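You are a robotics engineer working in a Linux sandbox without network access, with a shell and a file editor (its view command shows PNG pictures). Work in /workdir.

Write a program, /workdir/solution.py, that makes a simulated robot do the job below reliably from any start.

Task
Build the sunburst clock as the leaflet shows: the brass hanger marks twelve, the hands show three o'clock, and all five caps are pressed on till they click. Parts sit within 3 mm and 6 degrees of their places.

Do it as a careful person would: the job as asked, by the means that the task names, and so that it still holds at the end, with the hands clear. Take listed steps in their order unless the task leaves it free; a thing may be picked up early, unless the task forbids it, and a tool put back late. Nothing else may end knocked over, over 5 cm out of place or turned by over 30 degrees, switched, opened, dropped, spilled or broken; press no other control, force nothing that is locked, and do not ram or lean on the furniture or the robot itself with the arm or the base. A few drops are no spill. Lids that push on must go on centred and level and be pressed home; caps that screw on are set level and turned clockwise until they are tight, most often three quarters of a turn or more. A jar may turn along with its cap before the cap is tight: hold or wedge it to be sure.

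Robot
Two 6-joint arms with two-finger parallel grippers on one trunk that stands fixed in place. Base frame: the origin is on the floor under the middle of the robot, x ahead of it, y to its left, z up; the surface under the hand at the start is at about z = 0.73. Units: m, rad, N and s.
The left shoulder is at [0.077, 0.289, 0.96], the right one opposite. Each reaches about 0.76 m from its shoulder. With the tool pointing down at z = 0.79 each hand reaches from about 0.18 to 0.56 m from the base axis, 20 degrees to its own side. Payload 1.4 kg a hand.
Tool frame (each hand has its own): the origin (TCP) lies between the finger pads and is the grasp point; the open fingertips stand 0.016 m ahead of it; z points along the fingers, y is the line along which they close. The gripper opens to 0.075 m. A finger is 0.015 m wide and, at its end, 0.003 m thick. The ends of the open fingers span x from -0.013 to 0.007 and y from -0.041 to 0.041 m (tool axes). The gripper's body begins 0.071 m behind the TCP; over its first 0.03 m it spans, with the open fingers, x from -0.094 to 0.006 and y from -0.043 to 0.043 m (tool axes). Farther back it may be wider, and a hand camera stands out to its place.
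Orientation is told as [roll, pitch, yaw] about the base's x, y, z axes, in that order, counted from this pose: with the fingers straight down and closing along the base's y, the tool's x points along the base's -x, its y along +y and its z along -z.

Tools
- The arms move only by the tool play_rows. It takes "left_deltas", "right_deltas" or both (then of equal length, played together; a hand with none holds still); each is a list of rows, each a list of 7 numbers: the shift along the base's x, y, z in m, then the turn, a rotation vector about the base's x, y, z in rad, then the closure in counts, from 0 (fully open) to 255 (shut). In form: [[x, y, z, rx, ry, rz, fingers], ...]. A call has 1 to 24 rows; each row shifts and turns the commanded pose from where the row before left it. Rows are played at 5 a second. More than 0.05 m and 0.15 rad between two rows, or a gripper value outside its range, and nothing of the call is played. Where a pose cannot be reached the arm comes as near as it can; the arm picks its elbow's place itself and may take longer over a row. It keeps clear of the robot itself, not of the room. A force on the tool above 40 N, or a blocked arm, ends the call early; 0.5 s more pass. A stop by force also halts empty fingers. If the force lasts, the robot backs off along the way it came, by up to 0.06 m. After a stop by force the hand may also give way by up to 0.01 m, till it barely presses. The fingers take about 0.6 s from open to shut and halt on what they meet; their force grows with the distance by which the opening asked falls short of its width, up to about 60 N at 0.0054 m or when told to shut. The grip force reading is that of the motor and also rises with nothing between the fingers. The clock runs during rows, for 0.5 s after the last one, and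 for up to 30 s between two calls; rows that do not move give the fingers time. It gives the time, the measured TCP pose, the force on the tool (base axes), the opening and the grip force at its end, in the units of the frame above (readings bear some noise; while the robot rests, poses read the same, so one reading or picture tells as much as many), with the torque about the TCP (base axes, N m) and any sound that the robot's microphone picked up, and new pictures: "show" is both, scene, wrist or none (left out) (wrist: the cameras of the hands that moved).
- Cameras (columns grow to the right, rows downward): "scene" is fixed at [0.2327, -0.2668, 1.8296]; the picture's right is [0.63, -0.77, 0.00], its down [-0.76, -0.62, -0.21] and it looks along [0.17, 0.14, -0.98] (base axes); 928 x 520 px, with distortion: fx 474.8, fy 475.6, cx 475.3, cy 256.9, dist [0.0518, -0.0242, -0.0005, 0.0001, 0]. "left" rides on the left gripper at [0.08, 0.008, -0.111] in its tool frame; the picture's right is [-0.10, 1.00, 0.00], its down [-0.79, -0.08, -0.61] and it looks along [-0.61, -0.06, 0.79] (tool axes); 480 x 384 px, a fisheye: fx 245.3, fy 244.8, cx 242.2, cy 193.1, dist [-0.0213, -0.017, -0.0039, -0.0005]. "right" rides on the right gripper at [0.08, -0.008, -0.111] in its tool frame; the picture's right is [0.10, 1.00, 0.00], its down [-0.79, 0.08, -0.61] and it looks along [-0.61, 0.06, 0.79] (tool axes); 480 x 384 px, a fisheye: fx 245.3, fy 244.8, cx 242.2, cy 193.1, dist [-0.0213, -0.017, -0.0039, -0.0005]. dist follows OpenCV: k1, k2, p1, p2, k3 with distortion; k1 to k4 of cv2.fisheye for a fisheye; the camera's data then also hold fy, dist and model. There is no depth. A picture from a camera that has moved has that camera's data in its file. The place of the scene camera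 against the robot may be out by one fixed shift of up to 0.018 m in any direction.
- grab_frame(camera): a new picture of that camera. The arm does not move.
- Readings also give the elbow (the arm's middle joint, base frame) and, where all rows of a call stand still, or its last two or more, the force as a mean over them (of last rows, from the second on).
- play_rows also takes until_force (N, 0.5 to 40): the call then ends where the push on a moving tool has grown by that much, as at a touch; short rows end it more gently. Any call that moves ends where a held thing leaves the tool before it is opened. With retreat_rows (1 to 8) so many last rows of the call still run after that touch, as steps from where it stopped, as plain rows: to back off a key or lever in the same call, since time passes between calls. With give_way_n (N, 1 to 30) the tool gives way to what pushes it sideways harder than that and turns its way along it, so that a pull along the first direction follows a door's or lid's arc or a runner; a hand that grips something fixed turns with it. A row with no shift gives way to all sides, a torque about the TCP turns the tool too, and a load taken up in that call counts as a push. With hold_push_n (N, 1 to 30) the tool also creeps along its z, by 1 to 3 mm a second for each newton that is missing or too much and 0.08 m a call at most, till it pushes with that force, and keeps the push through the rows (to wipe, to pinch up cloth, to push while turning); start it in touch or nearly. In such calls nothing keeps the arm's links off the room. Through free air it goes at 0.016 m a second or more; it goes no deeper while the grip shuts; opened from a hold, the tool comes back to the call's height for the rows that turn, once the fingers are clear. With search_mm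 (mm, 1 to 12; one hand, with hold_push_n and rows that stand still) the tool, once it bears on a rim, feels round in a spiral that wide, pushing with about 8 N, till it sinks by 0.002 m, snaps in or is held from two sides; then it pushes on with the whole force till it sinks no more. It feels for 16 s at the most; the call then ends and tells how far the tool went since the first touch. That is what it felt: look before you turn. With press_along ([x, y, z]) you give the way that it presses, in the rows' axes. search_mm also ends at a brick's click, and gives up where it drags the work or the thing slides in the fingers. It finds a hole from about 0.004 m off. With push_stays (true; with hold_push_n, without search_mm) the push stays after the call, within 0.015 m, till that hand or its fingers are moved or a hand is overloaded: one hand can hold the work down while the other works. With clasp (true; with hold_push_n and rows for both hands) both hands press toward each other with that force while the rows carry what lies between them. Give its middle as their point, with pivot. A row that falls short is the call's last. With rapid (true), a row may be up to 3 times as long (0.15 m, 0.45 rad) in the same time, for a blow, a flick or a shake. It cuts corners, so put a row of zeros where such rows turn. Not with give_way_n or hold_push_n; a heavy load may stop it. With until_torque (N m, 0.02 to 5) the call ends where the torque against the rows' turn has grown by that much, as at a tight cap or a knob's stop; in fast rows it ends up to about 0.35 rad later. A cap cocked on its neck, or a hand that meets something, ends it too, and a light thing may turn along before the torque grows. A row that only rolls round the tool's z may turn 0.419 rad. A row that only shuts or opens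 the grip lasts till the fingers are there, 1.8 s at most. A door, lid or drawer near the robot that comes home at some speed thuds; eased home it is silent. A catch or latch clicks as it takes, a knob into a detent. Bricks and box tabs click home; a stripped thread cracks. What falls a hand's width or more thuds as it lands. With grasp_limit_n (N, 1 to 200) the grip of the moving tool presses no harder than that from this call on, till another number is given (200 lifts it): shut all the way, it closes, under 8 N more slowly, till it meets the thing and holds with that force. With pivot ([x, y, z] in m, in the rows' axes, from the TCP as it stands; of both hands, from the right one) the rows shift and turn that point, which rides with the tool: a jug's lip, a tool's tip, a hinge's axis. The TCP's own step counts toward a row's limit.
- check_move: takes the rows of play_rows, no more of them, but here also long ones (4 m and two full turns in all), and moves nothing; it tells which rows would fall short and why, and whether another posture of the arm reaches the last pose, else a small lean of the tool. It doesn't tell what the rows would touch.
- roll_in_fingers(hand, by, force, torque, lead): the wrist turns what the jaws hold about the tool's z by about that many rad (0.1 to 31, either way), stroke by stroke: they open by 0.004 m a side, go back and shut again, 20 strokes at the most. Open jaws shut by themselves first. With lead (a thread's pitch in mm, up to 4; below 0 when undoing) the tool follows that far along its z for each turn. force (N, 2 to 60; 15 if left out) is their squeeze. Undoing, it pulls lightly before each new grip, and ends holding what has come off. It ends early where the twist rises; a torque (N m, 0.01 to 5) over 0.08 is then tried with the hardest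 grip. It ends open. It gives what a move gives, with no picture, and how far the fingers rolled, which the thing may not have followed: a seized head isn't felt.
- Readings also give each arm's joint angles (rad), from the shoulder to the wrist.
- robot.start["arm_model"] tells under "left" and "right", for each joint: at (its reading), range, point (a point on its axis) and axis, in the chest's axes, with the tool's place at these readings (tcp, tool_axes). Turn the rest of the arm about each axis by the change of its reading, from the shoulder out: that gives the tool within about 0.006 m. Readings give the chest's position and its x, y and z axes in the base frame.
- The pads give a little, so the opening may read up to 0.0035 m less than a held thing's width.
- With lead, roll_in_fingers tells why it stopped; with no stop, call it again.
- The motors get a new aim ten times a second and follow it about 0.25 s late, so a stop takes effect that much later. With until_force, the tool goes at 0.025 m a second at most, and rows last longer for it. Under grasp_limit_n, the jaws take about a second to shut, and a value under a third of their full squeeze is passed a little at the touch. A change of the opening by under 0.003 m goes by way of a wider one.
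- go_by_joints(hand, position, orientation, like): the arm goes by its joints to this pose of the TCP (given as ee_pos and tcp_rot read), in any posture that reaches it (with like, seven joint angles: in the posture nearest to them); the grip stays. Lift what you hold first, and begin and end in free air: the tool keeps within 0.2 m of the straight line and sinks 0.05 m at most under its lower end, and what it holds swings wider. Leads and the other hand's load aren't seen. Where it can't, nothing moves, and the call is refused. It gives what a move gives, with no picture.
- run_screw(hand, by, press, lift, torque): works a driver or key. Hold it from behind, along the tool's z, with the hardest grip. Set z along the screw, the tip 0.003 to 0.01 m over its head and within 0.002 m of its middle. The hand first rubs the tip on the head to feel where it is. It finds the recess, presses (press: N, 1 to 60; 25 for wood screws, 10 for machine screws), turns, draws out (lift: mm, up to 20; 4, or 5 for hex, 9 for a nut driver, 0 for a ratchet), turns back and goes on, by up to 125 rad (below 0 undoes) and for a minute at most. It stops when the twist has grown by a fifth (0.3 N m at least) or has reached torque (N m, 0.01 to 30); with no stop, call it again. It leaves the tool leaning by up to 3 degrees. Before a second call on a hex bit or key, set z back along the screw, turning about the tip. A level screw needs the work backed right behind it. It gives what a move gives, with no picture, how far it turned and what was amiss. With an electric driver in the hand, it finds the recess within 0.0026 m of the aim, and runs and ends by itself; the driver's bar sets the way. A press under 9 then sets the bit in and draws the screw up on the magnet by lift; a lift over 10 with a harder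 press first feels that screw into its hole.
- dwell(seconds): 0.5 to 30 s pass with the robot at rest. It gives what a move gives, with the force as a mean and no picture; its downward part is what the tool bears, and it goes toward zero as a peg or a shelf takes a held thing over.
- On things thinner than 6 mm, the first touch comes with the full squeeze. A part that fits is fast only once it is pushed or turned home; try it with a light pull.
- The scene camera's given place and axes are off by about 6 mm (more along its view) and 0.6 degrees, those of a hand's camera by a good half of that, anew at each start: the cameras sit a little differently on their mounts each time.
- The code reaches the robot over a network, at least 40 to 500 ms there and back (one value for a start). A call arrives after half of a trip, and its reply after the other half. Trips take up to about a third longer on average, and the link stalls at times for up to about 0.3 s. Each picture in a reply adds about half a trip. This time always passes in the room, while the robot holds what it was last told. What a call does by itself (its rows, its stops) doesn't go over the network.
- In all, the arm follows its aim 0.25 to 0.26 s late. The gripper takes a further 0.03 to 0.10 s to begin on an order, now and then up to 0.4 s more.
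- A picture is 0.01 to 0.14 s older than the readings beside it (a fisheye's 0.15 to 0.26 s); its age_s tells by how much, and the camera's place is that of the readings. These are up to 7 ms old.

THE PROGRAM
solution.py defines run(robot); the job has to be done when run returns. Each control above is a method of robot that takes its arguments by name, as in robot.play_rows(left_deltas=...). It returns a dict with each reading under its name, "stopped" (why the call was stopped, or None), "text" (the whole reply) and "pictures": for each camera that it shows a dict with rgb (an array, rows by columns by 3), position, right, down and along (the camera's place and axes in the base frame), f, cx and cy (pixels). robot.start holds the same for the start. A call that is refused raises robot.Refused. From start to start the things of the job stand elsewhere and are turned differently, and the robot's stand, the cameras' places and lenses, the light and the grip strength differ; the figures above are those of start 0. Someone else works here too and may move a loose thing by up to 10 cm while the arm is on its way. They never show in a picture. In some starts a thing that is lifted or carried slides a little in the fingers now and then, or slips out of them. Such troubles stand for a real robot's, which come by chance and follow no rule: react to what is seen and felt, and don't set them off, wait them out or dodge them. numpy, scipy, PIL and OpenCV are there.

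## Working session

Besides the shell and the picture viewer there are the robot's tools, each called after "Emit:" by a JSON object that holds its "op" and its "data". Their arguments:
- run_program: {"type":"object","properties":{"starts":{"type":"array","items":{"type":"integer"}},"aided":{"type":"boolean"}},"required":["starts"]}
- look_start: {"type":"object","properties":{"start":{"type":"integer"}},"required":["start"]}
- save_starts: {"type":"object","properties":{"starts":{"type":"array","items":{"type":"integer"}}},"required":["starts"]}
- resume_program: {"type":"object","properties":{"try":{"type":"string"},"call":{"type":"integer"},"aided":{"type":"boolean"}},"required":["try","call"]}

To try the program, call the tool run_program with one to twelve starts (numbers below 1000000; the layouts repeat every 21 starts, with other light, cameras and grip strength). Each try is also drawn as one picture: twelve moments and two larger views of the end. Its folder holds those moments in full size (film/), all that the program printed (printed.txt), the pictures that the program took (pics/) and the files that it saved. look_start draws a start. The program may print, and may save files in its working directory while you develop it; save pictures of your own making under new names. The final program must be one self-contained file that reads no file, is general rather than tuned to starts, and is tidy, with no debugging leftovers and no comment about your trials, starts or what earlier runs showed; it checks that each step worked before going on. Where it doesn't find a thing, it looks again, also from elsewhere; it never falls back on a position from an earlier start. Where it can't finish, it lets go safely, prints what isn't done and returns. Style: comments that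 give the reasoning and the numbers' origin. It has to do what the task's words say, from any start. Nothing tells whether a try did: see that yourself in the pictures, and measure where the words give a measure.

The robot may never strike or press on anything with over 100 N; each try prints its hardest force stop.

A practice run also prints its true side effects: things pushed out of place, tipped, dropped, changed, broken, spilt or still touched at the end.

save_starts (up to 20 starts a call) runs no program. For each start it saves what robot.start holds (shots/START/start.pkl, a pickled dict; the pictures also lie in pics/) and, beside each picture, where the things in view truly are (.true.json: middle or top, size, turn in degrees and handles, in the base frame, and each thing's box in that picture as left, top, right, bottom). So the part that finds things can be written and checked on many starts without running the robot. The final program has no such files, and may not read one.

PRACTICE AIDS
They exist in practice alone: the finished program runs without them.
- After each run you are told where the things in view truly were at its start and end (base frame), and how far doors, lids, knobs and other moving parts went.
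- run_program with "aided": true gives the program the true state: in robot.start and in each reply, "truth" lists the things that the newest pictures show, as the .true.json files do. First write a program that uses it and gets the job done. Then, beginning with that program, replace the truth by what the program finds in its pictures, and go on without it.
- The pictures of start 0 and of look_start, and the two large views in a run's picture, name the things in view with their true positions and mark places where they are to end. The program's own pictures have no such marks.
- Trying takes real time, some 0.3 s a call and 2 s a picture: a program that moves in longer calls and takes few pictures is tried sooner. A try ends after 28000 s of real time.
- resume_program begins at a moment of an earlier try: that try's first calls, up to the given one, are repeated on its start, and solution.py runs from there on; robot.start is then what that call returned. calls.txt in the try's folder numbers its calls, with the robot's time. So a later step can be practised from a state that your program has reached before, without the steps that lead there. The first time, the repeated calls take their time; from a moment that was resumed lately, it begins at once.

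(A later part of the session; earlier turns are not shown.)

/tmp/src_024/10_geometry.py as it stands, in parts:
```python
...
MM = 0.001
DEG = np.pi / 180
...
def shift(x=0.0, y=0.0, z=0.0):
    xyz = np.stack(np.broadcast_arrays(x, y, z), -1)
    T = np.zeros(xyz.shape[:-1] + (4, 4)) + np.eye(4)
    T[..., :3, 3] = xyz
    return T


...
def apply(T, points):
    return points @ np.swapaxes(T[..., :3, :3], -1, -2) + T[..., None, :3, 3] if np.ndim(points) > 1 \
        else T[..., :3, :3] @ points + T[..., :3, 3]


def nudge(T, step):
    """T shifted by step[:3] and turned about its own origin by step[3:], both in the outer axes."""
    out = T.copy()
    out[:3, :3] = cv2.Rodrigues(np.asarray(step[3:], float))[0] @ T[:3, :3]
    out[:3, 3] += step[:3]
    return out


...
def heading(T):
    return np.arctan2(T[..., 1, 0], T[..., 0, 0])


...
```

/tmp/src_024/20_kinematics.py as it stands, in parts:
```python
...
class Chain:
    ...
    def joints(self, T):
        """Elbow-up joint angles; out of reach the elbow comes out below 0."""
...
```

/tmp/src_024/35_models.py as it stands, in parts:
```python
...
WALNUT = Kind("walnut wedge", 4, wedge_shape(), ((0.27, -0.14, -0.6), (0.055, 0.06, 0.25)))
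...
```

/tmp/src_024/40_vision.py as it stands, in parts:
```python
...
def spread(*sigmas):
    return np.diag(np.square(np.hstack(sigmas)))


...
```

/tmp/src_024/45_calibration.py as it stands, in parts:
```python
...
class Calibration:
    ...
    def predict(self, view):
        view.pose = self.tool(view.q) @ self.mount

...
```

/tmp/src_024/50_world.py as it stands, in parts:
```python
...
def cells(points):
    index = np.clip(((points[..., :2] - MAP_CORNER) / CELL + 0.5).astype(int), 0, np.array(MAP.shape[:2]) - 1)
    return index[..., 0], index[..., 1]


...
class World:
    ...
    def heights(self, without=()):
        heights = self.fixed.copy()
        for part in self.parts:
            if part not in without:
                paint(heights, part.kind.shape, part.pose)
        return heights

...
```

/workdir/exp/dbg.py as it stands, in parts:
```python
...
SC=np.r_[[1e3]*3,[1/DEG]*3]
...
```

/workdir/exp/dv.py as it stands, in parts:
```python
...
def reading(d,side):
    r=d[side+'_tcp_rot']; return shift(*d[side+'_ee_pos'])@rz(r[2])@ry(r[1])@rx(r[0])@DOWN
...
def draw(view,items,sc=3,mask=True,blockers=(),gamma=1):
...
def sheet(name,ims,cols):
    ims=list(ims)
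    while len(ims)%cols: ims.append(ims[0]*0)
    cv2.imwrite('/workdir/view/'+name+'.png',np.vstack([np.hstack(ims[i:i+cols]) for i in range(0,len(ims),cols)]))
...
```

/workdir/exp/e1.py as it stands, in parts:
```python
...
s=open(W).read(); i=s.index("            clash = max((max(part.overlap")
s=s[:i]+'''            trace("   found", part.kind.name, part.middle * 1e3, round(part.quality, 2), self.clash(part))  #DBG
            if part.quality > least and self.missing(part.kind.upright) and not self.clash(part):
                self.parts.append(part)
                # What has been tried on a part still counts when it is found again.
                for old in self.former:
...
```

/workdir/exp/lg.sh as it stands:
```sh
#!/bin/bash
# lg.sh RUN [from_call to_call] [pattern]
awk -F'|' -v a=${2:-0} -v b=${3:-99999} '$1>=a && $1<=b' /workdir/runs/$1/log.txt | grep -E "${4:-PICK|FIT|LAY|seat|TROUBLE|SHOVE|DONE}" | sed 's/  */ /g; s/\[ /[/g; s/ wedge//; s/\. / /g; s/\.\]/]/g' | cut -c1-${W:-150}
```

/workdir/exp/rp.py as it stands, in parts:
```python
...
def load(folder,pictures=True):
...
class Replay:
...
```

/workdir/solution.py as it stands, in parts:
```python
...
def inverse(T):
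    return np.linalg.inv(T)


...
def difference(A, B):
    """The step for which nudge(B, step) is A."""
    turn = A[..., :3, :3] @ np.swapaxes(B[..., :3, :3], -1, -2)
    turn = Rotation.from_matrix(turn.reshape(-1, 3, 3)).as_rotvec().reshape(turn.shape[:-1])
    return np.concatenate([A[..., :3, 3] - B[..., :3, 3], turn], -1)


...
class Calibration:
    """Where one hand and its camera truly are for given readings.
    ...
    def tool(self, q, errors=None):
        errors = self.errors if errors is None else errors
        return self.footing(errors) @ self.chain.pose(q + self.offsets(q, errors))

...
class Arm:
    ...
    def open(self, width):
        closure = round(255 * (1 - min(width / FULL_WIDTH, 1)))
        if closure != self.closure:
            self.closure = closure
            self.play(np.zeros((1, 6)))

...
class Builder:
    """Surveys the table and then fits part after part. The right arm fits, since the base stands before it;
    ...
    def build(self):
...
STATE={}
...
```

```bash
cd /workdir/exp; mkdir -p /tmp/st; cat > rl.py <<'E'
# rl.py RUN last_call [calls to pickle...] : replays a run with its own solution; prints failed looks; pickles (builder, view) at the given looks
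import sys,os,importlib.util,pickle,numpy as np,cv2,rp
cv2.setNumThreads(1)
run,last=sys.argv[1],int(sys.argv[2]); keep=set(map(int,sys.argv[3:]))
spec=importlib.util.spec_from_file_location('solution',f'/workdir/runs/{run}/solution.py'); S=importlib.util.module_from_spec(spec); sys.modules['solution']=S; spec.loader.exec_module(S)
R=rp.Replay('/workdir/runs/'+run); S.STATE['robot']=R; R.L=R.L[:last+1]
fe=S.fit_edges; got=[]
def fit_edges(view,shape,pose,cov,*a,**k):
    f=fe(view,shape,pose,cov,*a,**k); got.append((f,pose,cov)); del got[:-1]; return f
S.fit_edges=fit_edges
learn=S.Calibration.learn
def learn2(self,view,shape,place,blockers=()):
    if R.calls in keep:
        arms=B.arms; robots=[a.robot for a in arms]
        for a in arms: a.robot=None
        t,B.tables=B.tables,None
        pickle.dump((B,view,blockers),open(f'/tmp/st/{run}_{R.calls}.pkl','wb')); B.tables=t
        for a,r in zip(arms,robots): a.robot=r
    r=learn(self,view,shape,place,blockers); f,p,c=got[-1]; s=S.difference(f.pose,p)
    if r is None and R.calls>46 and f.count>0:
        T=self.tool(view.q); print(run[9:],R.calls,'n',f.count,'sup %.2f chi %d'%(f.support,s@np.linalg.solve(c,s)),(S.difference(p@S.inverse(f.pose)@T,T)*S.SC).round(1),'at',(T[:3,3]*1e3).round(),'load' if B.load else '',flush=True)
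    return r
S.Calibration.learn=learn2; S.print=lambda *a,**k:0
B=S.Builder(R)
try: B.build()
except (rp.End,SystemExit) as e: print(run,'end',R.calls,e)
E
export OMP_NUM_THREADS=1; (python3 rl.py 024_start211 775 717 723 750 769 > /tmp/r1.txt 2>&1;  python3 rl.py 024_start219 1000 > /tmp/r3.txt 2>&1; python3 rl.py 024_start212 1000 >> /tmp/r3.txt 2>&1) & (python3 rl.py 024_start214 1025 $(seq 947 975) > /tmp/r2.txt 2>&1; python3 rl.py 024_start215 1200 >> /tmp/r2.txt 2>&1); wait; cat /tmp/r1.txt /tmp/r2.txt /tmp/r3.txt | sed 's/  */ /g; s/\[ /[/g; s/\. / /g' | cut -c1-130
```

```text
211 167 n 16 sup 0.07 chi 0 [-0.2 -0.1 -0.2 0 0 -0 ] at [722 -503 777.] 
211 178 n 16 sup 0.06 chi 0 [0.9 0.1 0.8 -0 -0.1 0 ] at [719 -503 772.] 
211 189 n 17 sup 0.12 chi 2 [1.8 0.4 1.2 -0 -0.2 0.1] at [716 -502 764.] 
211 193 n 12 sup 0.12 chi 1 [-1.5 -0.6 -0.8 0 0.2 -0.2] at [729 -505 750.] 
211 211 n 15 sup 0.10 chi 0 [-0.9 -0.5 -0.5 0 0.1 -0.1] at [726 -504 762.] 
211 231 n 21 sup 0.13 chi 0 [0.5 0.3 0.4 -0 -0.1 0.1] at [686 -518 764.] 
211 240 n 19 sup 0.16 chi 0 [0 -0.2 0.2 -0 -0 -0 ] at [687 -489 763.] 
211 291 n 586 sup 0.38 chi 12 [1.4 3.1 -0.4 0.4 0.1 -0 ] at [301 -531 778.] load
211 443 n 420 sup 0.38 chi 4 [-0.4 0.7 1.3 0.2 0.1 -0 ] at [421 20 776.] load
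211 462 n 237 sup 0.28 chi 7 [-1.2 -1.2 -1.4 0.1 0.4 0.2] at [507 -112 800.] load
211 649 n 489 sup 0.32 chi 5 [0.9 2.2 0.2 0.3 -0.2 0.1] at [544 -422 864.] 
211 717 n 166 sup 0.16 chi 7 [-2.1 1.2 -0.6 0.1 0.2 0.4] at [536 -149 797.] load
211 769 n 162 sup 0.17 chi 12 [-0.3 0.9 -1.5 -0.4 -0.1 -0.1] at [539 -146 796.] load
024_start211 end 776 log ends
214 265 n 436 sup 0.33 chi 1 [-0.2 0.1 -0.1 -0.1 -0.2 0.1] at [471 -14 774.] 
214 272 n 490 sup 0.35 chi 4 [-0.2 0.3 -1.4 -0.1 -0.2 0 ] at [472 -17 779.] load
214 350 n 195 sup 0.34 chi 6 [0.5 0.7 -0.5 0 -0.4 -0.2] at [491 75 772.] 
214 356 n 238 sup 0.33 chi 14 [-0.7 0 -1.7 -0.2 -0.4 -0.3] at [493 76 778.] load
214 425 n 395 sup 0.33 chi 1 [-0.2 -0.6 -0.4 -0 0 -0.2] at [461 -364 772.] 
214 432 n 438 sup 0.37 chi 1 [-0.1 -0.1 -0.4 0 -0.1 -0.2] at [466 -364 781.] load
214 508 n 86 sup 0.37 chi 1 [-0.9 -0.3 0.3 0 0.1 -0.1] at [667 -27 775.] 
214 512 n 83 sup 0.32 chi 1 [-0.9 -0.2 -0.1 -0.1 -0 -0 ] at [626 -18 771.] 
214 524 n 247 sup 0.37 chi 7 [-0.2 1.3 -1.4 0.3 -0.1 0.4] at [660 38 761.] 
214 526 n 323 sup 0.37 chi 11 [-1.2 0.7 -0.8 0.5 0.1 -0.4] at [656 43 758.] 
214 533 n 278 sup 0.27 chi 1 [0.3 0.4 0.6 0 -0 0.3] at [662 40 769.] load
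214 535 n 434 sup 0.15 chi 2 [0.9 0.8 0.9 0.1 0 0.1] at [416 41 778.] load
214 622 n 224 sup 0.29 chi 10 [-1.3 2 -0.6 0.3 0.7 0.1] at [402 21 773.] load
214 668 n 474 sup 0.32 chi 6 [-1.2 1.4 -2 0.3 0.3 0.2] at [397 17 777.] load
214 720 n 492 sup 0.31 chi 4 [-1.5 1.8 -1.6 0.3 0.2 -0.1] at [398 18 778.] load
214 775 n 252 sup 0.35 chi 5 [1.3 0.1 -0.6 0 -0.4 -0 ] at [558 110 773.] 
214 781 n 245 sup 0.35 chi 5 [1.1 1 -1.8 0 -0.2 0.1] at [557 108 773.] load
214 783 n 472 sup 0.34 chi 11 [-2 0.2 -0.1 -0.3 0.8 -0 ] at [402 11 777.] load
214 803 n 348 sup 0.37 chi 5 [-0.9 -2 -0.4 -0.3 0.3 -0.1] at [543 -187 806.] load
214 825 n 131 sup 0.27 chi 2 [-1.4 0.3 0.1 -0.1 0.1 0.1] at [641 -109 761.] 
214 831 n 139 sup 0.29 chi 2 [-1.6 -0.1 -0.8 -0.1 0.1 0.2] at [646 -126 772.] 
214 835 n 65 sup 0.32 chi 5 [-0.2 -2.3 -0 -0.3 -0.1 -0.3] at [647 -168 753.] 
214 842 n 153 sup 0.30 chi 2 [-0.8 -1.3 0.2 -0.2 -0 0 ] at [647 -130 771.] 
214 847 n 150 sup 0.31 chi 3 [-1.6 -0.5 -1.1 -0.3 0.2 0 ] at [647 -149 772.] 
214 851 n 70 sup 0.29 chi 4 [-0.5 -2.1 -0.3 -0.3 0.1 -0.3] at [650 -189 752.] 
214 967 n 381 sup 0.32 chi 2 [-0.5 1.5 0.1 0.3 -0 -0 ] at [427 -143 903.] 
214 969 n 672 sup 0.34 chi 4 [-0.2 -0.3 1.3 0.1 -0.2 0.1] at [384 -145 920.] 
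214 973 n 650 sup 0.34 chi 6 [0.6 0.5 -0.1 0.1 -0.4 -0.2] at [337 -67 884.] 
214 977 n 672 sup 0.34 chi 6 [0.3 -0.5 1.7 0.3 -0.2 -0 ] at [385 -144 919.] 
214 979 n 348 sup 0.32 chi 4 [-0.5 0.7 0.6 0.4 0.1 0 ] at [411 -110 896.] 
214 983 n 571 sup 0.29 chi 5 [-0.8 1.6 0.5 0.3 0.2 0 ] at [553 -229 882.] 
214 989 n 665 sup 0.30 chi 2 [0.1 1.1 0.3 0.3 -0.2 0.1] at [263 -122 904.] 
214 991 n 625 sup 0.30 chi 4 [-0 0.8 0.3 0.4 -0.1 0.1] at [547 -406 893.] 
214 993 n 691 sup 0.27 chi 7 [1.9 -0.3 -0.8 -0.3 -0.5 0 ] at [273 -410 898.] 
214 1005 n 697 sup 0.32 chi 9 [0.7 0.5 -0.3 -0 -0.5 -0.2] at [361 -48 878.] 
214 1007 n 610 sup 0.34 chi 5 [-0.2 -0.7 -2.3 0.1 -0 -0.1] at [331 -20 907.] 
214 1012 n 627 sup 0.34 chi 3 [0.1 0.1 -0.2 -0.2 -0.3 0.1] at [370 81 926.] 
214 1014 n 455 sup 0.36 chi 1 [-0.6 -1.1 -0.2 -0.1 0.1 -0.2] at [529 124 891.] 
024_start214 end 1026 log ends
215 330 n 408 sup 0.38 chi 2 [-1.1 0.1 -0.5 0 0.4 0 ] at [399 36 774.] load
215 489 n 484 sup 0.36 chi 2 [0.7 0.8 -1.2 0 -0.1 0 ] at [347 -405 772.] 
215 495 n 527 sup 0.36 chi 2 [1.1 0.6 -1 -0 -0.1 0.1] at [352 -408 783.] load
215 811 n 87 sup 0.33 chi 1 [-0.7 -0.7 0.6 -0.1 0 -0.1] at [662 -118 759.] 
215 817 n 76 sup 0.37 chi 2 [-1.4 -0.8 0.1 -0.2 0.1 -0.1] at [666 -113 760.] load
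215 1028 n 416 sup 0.35 chi 4 [-0.7 -0.6 0.3 0.3 0.1 -0.2] at [470 -389 777.] load
215 1035 n 450 sup 0.32 chi 3 [0.1 0.2 -0.6 0.3 -0 0.1] at [471 -384 769.] 
215 1042 n 446 sup 0.32 chi 2 [0.4 0 -0.2 0.3 -0.1 0 ] at [472 -388 775.] load
219 362 n 439 sup 0.37 chi 5 [-2.4 1.6 -1.5 0.1 0.4 0.1] at [383 88 782.] load
219 614 n 220 sup 0.35 chi 4 [-1 1.5 -0.1 0.4 0.2 0.2] at [400 20 776.] load
219 651 n 115 sup 0.34 chi 1 [-0.3 -1 0.5 -0.1 -0 -0.1] at [638 -76 762.] 
219 703 n 117 sup 0.32 chi 1 [-0.3 0.1 0.8 0 -0.2 -0.1] at [636 -73 761.] 
219 709 n 113 sup 0.37 chi 1 [-1.2 -0.9 -0.7 -0.1 0.1 -0 ] at [633 -69 754.] load
219 784 n 393 sup 0.37 chi 7 [-0.5 -0.1 1.7 -0.3 0.1 -0.1] at [474 -382 774.] load
219 882 n 178 sup 0.38 chi 4 [2.4 0.7 -0.1 -0.1 -0.3 0.1] at [647 85 761.] 
219 900 n 536 sup 0.33 chi 0 [-0.1 0.4 0.5 0.1 -0.1 -0.1] at [427 26 771.] 
219 907 n 531 sup 0.33 chi 2 [-1.2 0.4 0.1 0.3 0 -0.2] at [432 21 774.] load
219 910 n 364 sup 0.26 chi 5 [-0.2 -0.1 -2.2 0.2 -0.2 -0 ] at [403 8 774.] load
219 927 n 482 sup 0.33 chi 4 [-0.4 0.1 0.2 -0.2 -0.2 0.2] at [330 33 925.] 
219 944 n 435 sup 0.36 chi 8 [1.6 -1.4 -2.6 -0.2 -0.3 0 ] at [383 -349 776.] load
212 59 n 116 sup 0.33 chi 0 [0.9 -0.7 -0 -0.1 -0.2 -0 ] at [301 -458 773.] load
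212 200 n 333 sup 0.29 chi 5 [0.7 -0.2 1.6 -0.1 0.2 -0 ] at [306 -597 770.] 
212 207 n 336 sup 0.27 chi 1 [1 -0.9 0.6 -0.2 0 -0 ] at [304 -597 780.] load
212 247 n 388 sup 0.29 chi 9 [-0.5 -1 -1.8 -0.4 0.4 0.2] at [520 -10 789.] load
212 347 n 63 sup 0.34 chi 4 [-0.9 0.2 1 0 0.1 0.2] at [676 -426 767.] 
212 373 n 386 sup 0.30 chi 3 [-0.8 -1.3 -0.2 0 0 0.1] at [487 -397 775.] load
212 506 n 179 sup 0.38 chi 13 [-1.3 -0.1 -0.3 0.2 0.6 0.3] at [421 -5 774.] 
212 585 n 122 sup 0.37 chi 5 [-1.9 0.2 -1.1 0.1 0.5 -0 ] at [438 61 770.] 
212 594 n 334 sup 0.37 chi 16 [-0.4 -0.6 -0.6 0.6 0.2 -0.2] at [378 -180 804.] load
212 701 n 158 sup 0.36 chi 10 [-1.4 0.1 -0.6 0 0.6 0.4] at [416 40 773.] 
212 706 n 144 sup 0.37 chi 8 [-1.7 0.7 -1.4 0.1 0.5 0.2] at [417 41 774.] load
```

```bash
cd /workdir/exp; export OMP_NUM_THREADS=1; python3 rl.py 024_start211 716 616 637 682 714 >/dev/null; cat > /tmp/a1.py <<'E'
import sys; sys.path.insert(0,'/workdir/exp')
from dv import *
L=lambda c: pickle.load(open(f'/tmp/st/024_start211_{c}.pkl','rb'))
ims=[]
for c in (717,723,769):
    B,v,bl=L(c); W=B.world; cal=B.arms[0].calibration; cal.predict(v); T=cal.tool(v.q)
    F=[fit_edges(v,W.landmarks,shift(x*MM,y*MM)@W.board,spread([3*MM]*3,[.3*DEG]*3),bl) for x in range(-15,16,5) for y in range(-15,16,5)]
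    f=max(F,key=lambda f:f.support); true=W.board@inverse(f.pose)@T
    print(c,round(f.support,2),difference(true,T)*SC,'sigma',np.sqrt(np.diag(cal.covariance))[:3]*1e3)
    for o in (616,637,682,714):
        old=L(o)[0].arms[0].calibration; print('   vs cal at',o,difference(true,old.tool(v.q))*SC)
    ims.append(draw(v,[(W.landmarks,W.board)],1,False,bl))
sheet('m',[cv2.resize(i,None,fx=1.1,fy=1.1) for i in ims[::2]],2)
E
python3 /tmp/a1.py
```

```text
717 0.48 [-10.73  -2.25  -0.27   0.26  -0.62   0.11] sigma [0.24 0.26 0.75]
   vs cal at 616 [-10.96  -2.41  -0.29   0.25  -0.6    0.11]
   vs cal at 637 [-10.91  -2.39  -0.29   0.25  -0.6    0.11]
   vs cal at 682 [-10.77  -2.28  -0.26   0.26  -0.62   0.1 ]
   vs cal at 714 [-10.73  -2.24  -0.27   0.26  -0.62   0.11]
723 0.55 [-5.54 -1.95 -1.92  0.01  0.09  0.06] sigma [0.24 0.26 0.75]
   vs cal at 616 [-5.78 -2.11 -1.96 -0.01  0.11  0.06]
   vs cal at 637 [-5.74 -2.09 -1.95 -0.    0.11  0.06]
   vs cal at 682 [-5.57 -1.98 -1.91  0.01  0.08  0.05]
   vs cal at 714 [-5.54 -1.95 -1.92  0.01  0.09  0.06]
769 0.44 [-15.4   -5.09  -2.96   0.05  -0.31   0.12] sigma [0.22 0.25 0.74]
   vs cal at 616 [-15.98  -5.31  -2.93   0.04  -0.33   0.12]
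   vs cal at 637 [-15.93  -5.28  -2.93   0.04  -0.32   0.13]
   vs cal at 682 [-15.77  -5.17  -2.9    0.05  -0.35   0.12]
   vs cal at 714 [-15.74  -5.12  -2.91   0.06  -0.34   0.13]
```

View /workdir/view/m.png

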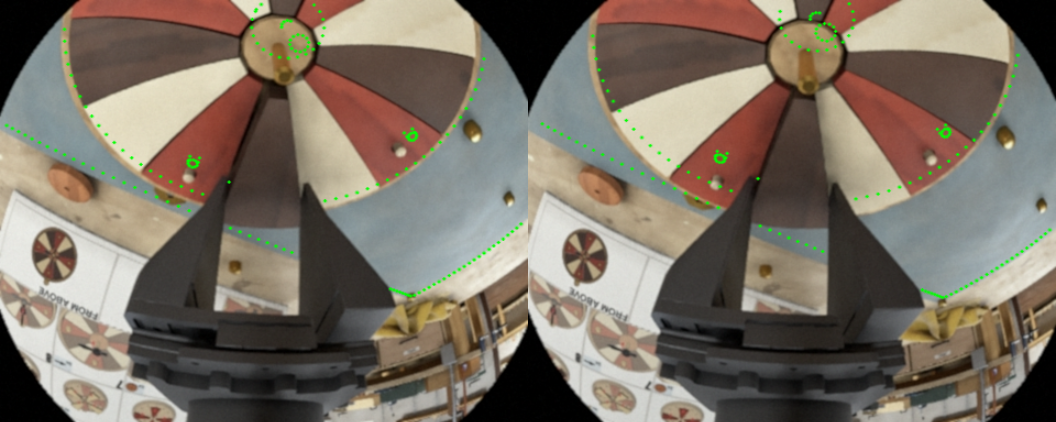

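```bash
cd /workdir/exp; cat trk.py; python3 trk.py 024_start211 714 724; python3 trk.py 024_start211 766 776; cat ../src/20_kinematics.py
```

```text
import sys,rp,numpy as np
sys.path.insert(0,'/workdir'); import solution as S
np.set_printoptions(precision=2,suppress=True,linewidth=200)
def track(run,side='right'):
    L=rp.load('/workdir/runs/'+run,False); ch=S.Chain(L[0][2],side); cmd=None; last=None
    for i,(n,k,r) in enumerate(L):
        if not isinstance(r,dict) or side+'_ee_pos' not in r: continue
        ro,p,y=r[side+'_tcp_rot']; T=S.shift(*r[side+'_ee_pos'])@S.rz(y)@S.ry(p)@S.rx(ro)@S.DOWN
        if n=='go_by_joints' and k['hand']==side: cmd=last
        elif side+'_deltas' in k and cmd is not None:
            for row in k[side+'_deltas']: cmd=S.nudge(cmd,np.array(row[:6]))
            yield i,ch.joints(cmd),ch.joints(T),S.difference(T,cmd)[:3]*1e3,r
        if r.get('stopped') or 'out of reach' in r['text']: cmd=None
        last=T
if __name__=='__main__':
    for i,c,q,d,r in track(sys.argv[1],sys.argv[4] if len(sys.argv)>4 else 'right'):
        if int(sys.argv[2])<=i<=int(sys.argv[3]): print(i,'cmd',c,'is',q,d.round(0),'t %.1f'%r['clock'])
715 cmd [ 0.3   1.26  0.31  1.5  -0.07 -0.27] is [ 0.29  1.24  0.32  1.49 -0.07 -0.26] [ 5. -1.  7.] t 1358.8
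716 cmd [ 0.3   1.27  0.31  1.49 -0.07 -0.27] is [ 0.29  1.26  0.33  1.48 -0.07 -0.26] [ 1. -2.  2.] t 1360.5
718 cmd [ 0.29  1.26  0.31  1.49 -0.09 -0.27] is [ 0.29  1.26  0.31  1.48 -0.08 -0.27] [ 4. -2.  0.] t 1364.4
719 cmd [ 0.29  1.26  0.31  1.49 -0.09 -0.27] is [ 0.29  1.26  0.32  1.48 -0.08 -0.27] [ 1. -2. -2.] t 1366.9
720 cmd [ 0.3   1.24  0.36  1.45 -0.1  -0.26] is [ 0.29  1.24  0.34  1.46 -0.08 -0.27] [ 2. -4.  1.] t 1368.4
721 cmd [ 0.29  1.24  0.36  1.45 -0.09 -0.27] is [ 0.29  1.24  0.36  1.45 -0.08 -0.28] [ 2. -1.  0.] t 1370.7
722 cmd [ 0.28  1.12  0.6   1.33 -0.1  -0.28] is [ 0.28  1.1   0.63  1.28 -0.09 -0.28] [ 3.  2. -3.] t 1372.8
724 cmd [ 0.28  1.14  0.56  1.35 -0.09 -0.28] is [ 0.28  1.14  0.56  1.35 -0.09 -0.28] [ 0. -0. -1.] t 1375.2
767 cmd [ 0.3   1.26  0.28  1.54 -0.05 -0.26] is [ 0.3   1.28  0.24  1.56 -0.05 -0.25] [-1. -2. -3.] t 1449.6
768 cmd [ 0.3   1.28  0.29  1.5  -0.05 -0.25] is [ 0.3   1.28  0.3   1.49 -0.04 -0.25] [ 4. -1.  1.] t 1451.8
770 cmd [ 0.29  1.42 -0.    1.67 -0.08 -0.27] is [ 0.29  1.4   0.08  1.65 -0.07 -0.26] [-9. -2. -8.] t 1453.7
771 cmd [ 0.29  1.4   0.03  1.65 -0.07 -0.26] is [ 0.29  1.37  0.12  1.62 -0.07 -0.26] [-6. -2. -6.] t 1456.3
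772 cmd [ 0.3   1.42  0.04  1.64 -0.08 -0.27] is [ 0.3   1.39  0.06  1.63 -0.07 -0.26] [ 4. -2.  9.] t 1458.5
773 cmd [ 0.3   1.39  0.08  1.62 -0.07 -0.26] is [ 0.29  1.37  0.07  1.62 -0.07 -0.26] [ 3. -1.  9.] t 1460.8
774 cmd [ 0.29  1.37  0.11  1.6  -0.07 -0.26] is [ 0.29  1.32  0.17  1.57 -0.07 -0.26] [ 3.  2. 12.] t 1464.0
775 cmd [ 0.29  1.23  0.25  1.58 -0.07 -0.27] is [ 0.29  1.21  0.26  1.57 -0.08 -0.26] [3. 2. 4.] t 1465.8
776 cmd [-0.28  0.55  1.75  0.89  0.16  1.25] is [-0.25  0.48  1.73  0.87  0.01  1.28] [36. 28. 31.] t 1471.6


# ---------------------------------------------------------------- kinematics

class Chain:
    """Closed-form kinematics of one arm, with its sizes taken from robot.start["arm_model"].

    Joints: azimuth, shoulder, elbow (0 when stretched), wrist pitch, wrist side, roll.
    """

    def __init__(self, start, side):
        model = start["arm_model"][side]
        real = [0, 1, 3, 4, 5, 6]
        point = np.array(model["point"])[real] + start["chest position"]
        axis = np.array(model["axis"])[real]
        tool = shift(*(np.array(model["tcp"]) + start["chest position"]))
        tool[:3, :3] = np.array(model["tool_axes"]).T
        # The side and roll axes cross in the wrist's middle.
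        wrist = point[5] + axis[5] * ((point[4] - point[5]) @ axis[5])
        self.root = np.r_[point[0, :2], point[1, 2]]
        self.offset = norm(point[1] - self.root)
        self.links = norm(np.diff([point[1], point[2], point[3], wrist], axis=0))
        self.tcp = -apply(inverse(tool), wrist)
        at = self.joints(tool)
        spare = np.array(model["range"])[real] - np.array(model["at"])[real, None]
        half = np.diff(spare)[:, 0] / 2
        self.low = np.r_[-2.0, at[1], 0.0, at[3], -half[4:]] + spare[:, 0] * [0, 1, 0, 1, 0, 0]
        self.high = np.r_[2.0, at[1:4] + spare[1:4, 1], half[4:]]

    def pose(self, q):
        q = np.moveaxis(q, -1, 0)
        T = shift(*self.root) @ rz(q[0]) @ shift(self.offset)
        for angle, length in zip(q[1:4], self.links):
            T = T @ ry(angle) @ shift(z=length)
        return T @ rx(q[4]) @ rz(q[5]) @ shift(*self.tcp)

    def joints(self, T):
        """Elbow-up joint angles; out of reach the elbow comes out below 0."""
        wrist = apply(T, -self.tcp) - self.root
        azimuth = np.arctan2(wrist[..., 1], wrist[..., 0])
        R = rz(-azimuth) @ T
        pitch = np.arctan2(R[..., 0, 2], R[..., 2, 2]) % (2 * np.pi)
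        a, b, c = self.links
        r = np.hypot(wrist[..., 0], wrist[..., 1]) - self.offset - c * np.sin(pitch)
        z = wrist[..., 2] - c * np.cos(pitch)
        cosine = (r * r + z * z - a * a - b * b) / (2 * a * b)
        elbow = np.where(cosine > 1, 1 - cosine, np.arccos(np.clip(cosine, -1, 1)))
        shoulder = np.arctan2(r, z) - np.arctan2(b * np.sin(elbow), a + b * np.cos(elbow))
        return np.stack([azimuth, shoulder, elbow, pitch - shoulder - elbow,
                         -np.arcsin(np.clip(R[..., 1, 2], -1, 1)), np.arctan2(R[..., 1, 0], R[..., 1, 1])], -1)

    def margin(self, q):
        """Least distance of a joint from its limits; the elbow is kept a further 0.2 rad off the stretched arm."""
        return np.minimum(q - self.low - [0, 0, 0.2, 0, 0, 0], self.high - q).min(-1)
```

```bash
cd /workdir/exp; cat > /tmp/a2.py <<'E'
import sys; sys.path.insert(0,'/workdir/exp')
from dv import *
np.set_printoptions(precision=0)
L=rp.load('/workdir/runs/024_start211',False); B,v,bl=pickle.load(open('/tmp/st/024_start211_769.pkl','rb')); arm=B.arms[0]; ch=arm.chain; W=B.world; H=W.heights()
cmd=None
for i,(n,k,r) in enumerate(L[:769]):
    if not isinstance(r,dict) or 'right_ee_pos' not in r: continue
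    if n=='go_by_joints' and k['hand']=='right': cmd=last
    elif 'right_deltas' in k and cmd is not None:
        for j,row in enumerate(k['right_deltas']):
            cmd=nudge(cmd,np.array(row[:6]))
            if i in(767,768) and (j>9 or i==768):
                q=ch.joints(cmd); T=arm.calibration.tool(q); P=apply(T@B.load.in_hand,WALNUT.tops*(1,1,0)); sp=P[:,2]-H[cells(P)]; m=sp.argmin()
                print(i,j,T[:3,3]*1e3,'q2 %.2f'%q[2],'tip',P[0]*1e3,'spare %.0f'%(sp[m]*1e3),'at',P[m]*1e3,'head %.0f'%(heading(T@B.load.in_hand)/DEG))
    last=reading(r,'right')
    if i>765: print(i,r['right_joint angles'] and np.array(r['right_joint angles'])*100,ch.joints(last)*100)
print(W.clock[:3,3]*1e3)
E
python3 /tmp/a2.py
```

```text
767 10 [ 472. -377.  820.] q2 1.07 tip [ 435. -338.  799.] spare 55 at [ 507. -381.  794.] head -49
767 11 [ 484. -358.  820.] q2 1.00 tip [ 442. -325.  799.] spare 55 at [ 519. -358.  794.] head -42
767 12 [ 495. -339.  820.] q2 0.93 tip [ 449. -311.  799.] spare 47 at [ 476. -313.  797.] head -35
767 13 [ 504. -319.  820.] q2 0.86 tip [ 455. -297.  799.] spare 31 at [ 484. -297.  797.] head -27
767 14 [ 512. -299.  820.] q2 0.78 tip [ 461. -283.  798.] spare 22 at [ 498. -281.  797.] head -20
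767 15 [ 519. -277.  820.] q2 0.71 tip [ 466. -268.  798.] spare 19 at [ 466. -268.  798.] head -13
767 16 [ 525. -256.  819.] q2 0.63 tip [ 471. -253.  798.] spare 20 at [ 553. -234.  794.] head -6
767 17 [ 529. -233.  819.] q2 0.56 tip [ 476. -238.  798.] spare 20 at [ 556. -226.  794.] head 2
767 18 [ 532. -211.  819.] q2 0.48 tip [ 480. -222.  797.] spare 15 at [ 547. -185.  795.] head 9
767 19 [ 534. -188.  819.] q2 0.41 tip [ 483. -205.  797.] spare 15 at [ 547. -187.  795.] head 16
767 20 [ 534. -165.  819.] q2 0.33 tip [ 486. -188.  796.] spare 20 at [ 563. -176.  794.] head 24
767 21 [ 533. -149.  819.] q2 0.28 tip [ 488. -177.  796.] spare 20 at [ 558. -161.  794.] head 28
767 22 [ 532. -142.  819.] q2 0.25 tip [ 488. -171.  795.] spare 21 at [ 535. -117.  795.] head 31
767 23 [ 533. -146.  810.] q2 0.28 tip [ 489. -175.  786.] spare 19 at [ 536. -145.  785.] head 30
767 [ 30. 128.   0.  49. 132. 152. -25.] [ 30. 128.  24. 156.  -5. -25.]
768 0 [ 535. -145.  800.] q2 0.28 tip [ 490. -174.  776.] spare 9 at [ 537. -147.  775.] head 30
768 1 [ 535. -144.  795.] q2 0.29 tip [ 491. -173.  771.] spare 4 at [ 570. -152.  770.] head 30
768 2 [ 535. -144.  795.] q2 0.29 tip [ 491. -173.  771.] spare 4 at [ 570. -152.  770.] head 30
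768 [ 30. 128.   0.  53. 125. 153. -25.] [ 30. 128.  30. 149.  -4. -25.]
[ 465. -187.  739.]
```

```bash
cd /workdir; ls; ls src exp; wc -l src/*.py; cat exp/final.sh; W=170 exp/lg.sh 024_start214 930 985 "."
```

```text
exp
pics
runs
shots
solution.py
src
start0
view
exp:
T.pkl
a1.py
a2.py
a3.py
a4.py
ba.pkl
ba.py
ba1.py
build.sh
c1.pkl
c1.py
c2.py
cal1.py
cal2.py
cal3.py
calls.py
cap.py
cr.py
crop.py
cs.py
cv0.py
cv1.py
cv2_.py
cv3.py
cv4.py
cv5.py
cv6.py
d1.py
d2.py
d3.py
d4.py
d5.py
d6.py
d7.py
d8.py
dbg.py
dv.py
e1.py
e2.py
e20.py
e21.py
e3.py
e30.py
e31.py
e32.py
e33.py
e34.py
e35.py
e36.py
e37.py
e38.py
e4.py
ed.py
f1.py
f2.py
far.py
final.sh
fp.py
fr.py
g1.py
g2.py
gb.py
hd.py
j1.py
j2.py
j3.py
j4.py
j5.py
j6.py
j7.py
j8.py
k4.py
k5.py
k6.py
k7.py
k8.py
kin1.py
kin2.py
kin3.py
l2.py
l3.py
l4.py
l5.py
l6.py
lead.py
lg.sh
lib0.py
m1.py
m2.py
m3.py
m4.py
m5.py
m6.py
m7.py
m8.py
mc.py
mc2.py
mock.py
mont.py
mp1.py
mp2.py
mv.py
near.py
p1.py
p2.py
p3.py
pk.py
q1.py
q2.py
rec.py
rl.py
rp.py
sel.json
sel.py
sh.py
st1.py
st2.py
sv.py
sv0.py
sv2.py
t1.py
t2.py
t3.py
tips.py
tl.py
tr.py
trk.py
tx.py
vis0.py
worlds.pkl
x0.py
x1.py
x2.py
x3.py
x4.py
x5.py
x6.py
x7.py
x8.py

src:
10_geometry.py
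20_kinematics.py
30_shapes.py
35_models.py
40_vision.py
45_calibration.py
50_world.py
60_arm.py
70_grasps.py
80_job.py
    87 src/10_geometry.py
    54 src/20_kinematics.py
    93 src/30_shapes.py
   116 src/35_models.py
   126 src/40_vision.py
   149 src/45_calibration.py
   386 src/50_world.py
   193 src/60_arm.py
   187 src/70_grasps.py
   701 src/80_job.py
  2092 total
#!/bin/bash
# builds the clean solution.py
cd /workdir; cat src/[0-9]*.py | grep -v '#DBG$' > solution.py; python3 -c "import ast;ast.parse(open('solution.py').read())"; grep -n "trace(\|snap(\|DBG" solution.py; wc -l solution.py
930|1593 miss [0.4 0.6 0.6]
931|1593 look 0.54 198 [-0 2.3 -0.1 0.3 -0.1 0.1]
931|1593 load 0.51 0.51 103 [1.5 -0 0.4 -0.1 -0.3 0 ]
931|1593 hover [0.5 0.3 -1.3 0.3 -0.5 0.4]
932|1596 try sunk 4.04 [-0.3 1.1 19.2 0.5 -0.3 0.1] [2.9, 2.1, -0.4]
933|1597 down [-0.8 0.9 1.2 0.3 -0.1 0.2]
937|1601 look 0.56 208 [-0.3 1.6 -0.5 0.4 -0.1 -0 ]
937|1601 seen hour hand 0.49 [-0.3 0.3 -0.2 -0.4 0.5 0.3]
937|1601 DONE hour hand on the arbor [-0.3 0.3 -0.2 -0.4 0.5 0.3]
937|1601 PICK minute hand [594.8 -497.1 749.8] right cost 4.41 risk 4.11 direct fine lean 28.0 turn -30.0 z 3.0 w 22.59 36.59
941|1613 look 0.72 45 [-0.7 -0.7 0.2 -0.1 0.1 0 ]
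941|1613 seen minute hand 0.37 [0.6 -1.9 -0.2 0.9 -0.8 0.5]
941|1613 miss [3.7 -3.7 -0.6]
942|1616 miss [-1.2 0.7 -4.1]
943|1617 miss [0.8 -0.2 0.1]
945|1620 gripped 21.1 [0.1 -0.3 -0 ]
947|1621 look 0.62 38 [-0.8 -0.5 -0.3 -0.1 0.1 -0 ]
947|1621 load 0.5 0.5 81 [-1.2 0.3 0.6 -2.2 -0.6 0.4]
947|1621 FIT minute hand on the arbor 0.53
950|1628 look 0.62 201 [-0.5 0.5 0.8 0.2 -0.2 0.2]
950|1628 load 0.39 0.39 84 [-1.2 0.3 0.6 -1.5 -0.7 0.4]
950|1628 miss [1.9 0.7 -3.1]
951|1630 miss [1.9 0.8 2 ]
952|1633 miss [-0.2 -0.8 0 ]
953|1635 miss [0 -0.2 0.1]
954|1635 look 0.6 195 [-0.3 -1.2 0.6 0.2 -0.1 -0.2]
954|1635 load 0.34 0.34 83 [-1.1 0.3 0.5 -0.8 -1.5 0.4]
954|1635 miss [-0.1 1.6 0.3]
955|1638 miss [-0 0.7 0.6]
956|1640 miss [0.2 0.3 0.4]
957|1640 look 0.59 192 [-0.3 0.1 0.9 0.4 -0.1 0.1]
957|1640 load 0.33 0.33 83 [-1.5 0.3 0.8 -0.7 -2.5 1 ]
957|1640 miss [0.3 -1 0.1]
958|1643 miss [0.1 0.2 0.2]
959|1643 look 0.58 198 [-0 -0.3 0.9 0.2 -0.2 -0 ]
959|1643 load 0.33 0.33 82 [-1.3 0.3 0.6 -0.3 -2 0.7]
959|1643 hover [0.2 -0.6 -0.1 0.2 -0.1 -0.1]
960|1645 try sunk 4.81 [2.2 1.4 9.4 0.6 0 0.1] [1.6, 1.1, -0.9]
961|1647 down [2.9 1.5 0.8 0.3 -0.6 0 ]
965|1651 look 0.58 198 [-0.1 -0 1 0.2 -0.1 0.1]
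965|1651 seen minute hand 0.35 [2 1 -0.6 0.4 -1.1 -0.1]
965|1651 match minute hand [468.8 -184.9] 0.46
965|1651 match minute hand [514.9 -172.2] 0.33
965|1651 found minute hand [475 -191.1 803.1] 0.11 False
965|1651 found minute hand [516.4 -171.9 792 ] 0.02 False
967|1657 look None None [0 0 0 0 -0 0]
969|1661 look None None [-0 -0 0 0 -0 -0]
969|1661 match minute hand [468.8 -186 ] 0.34
969|1661 found minute hand [465.5 -187.2 796.5] 0.46 False
973|1670 look None None [0 0 0 -0 -0 -0]
973|1670 match minute hand [478 -219.4] 0.35
973|1670 found minute hand [478.9 -212.8 771.9] 0.44 True
977|1680 look None None [0 0 -0 0 -0 0]
977|1680 match minute hand [468.8 -186 ] 0.34
977|1680 found minute hand [465 -187.2 796.3] 0.46 False
979|1684 look None None [0 -0 0 0 -0 0]
979|1684 match minute hand [468.8 -188 ] 0.35
979|1684 found minute hand [466.8 -188.1 796.5] 0.42 False
981|1690 look 0.39 425 [-0.5 -1.1 0.7 0.1 -0 0.1]
981|1690 match minute hand [468.8 -189.1] 0.34
981|1690 found minute hand [466.1 -187.6 796.8] 0.43 False
983|1696 look None None [0 -0 0 -0 0 0]
983|1696 match minute hand [468.8 -186.9] 0.39
983|1696 match minute hand [514.9 -174.2] 0.31
983|1696 found minute hand [474.9 -194.3 805.3] 0.29 False
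983|1696 found minute hand [513 -180.2 786.7] 0.13 False
985|1701 look 0.42 434 [3.6 0.5 0.1 0.1 -0.6 0.3]
```

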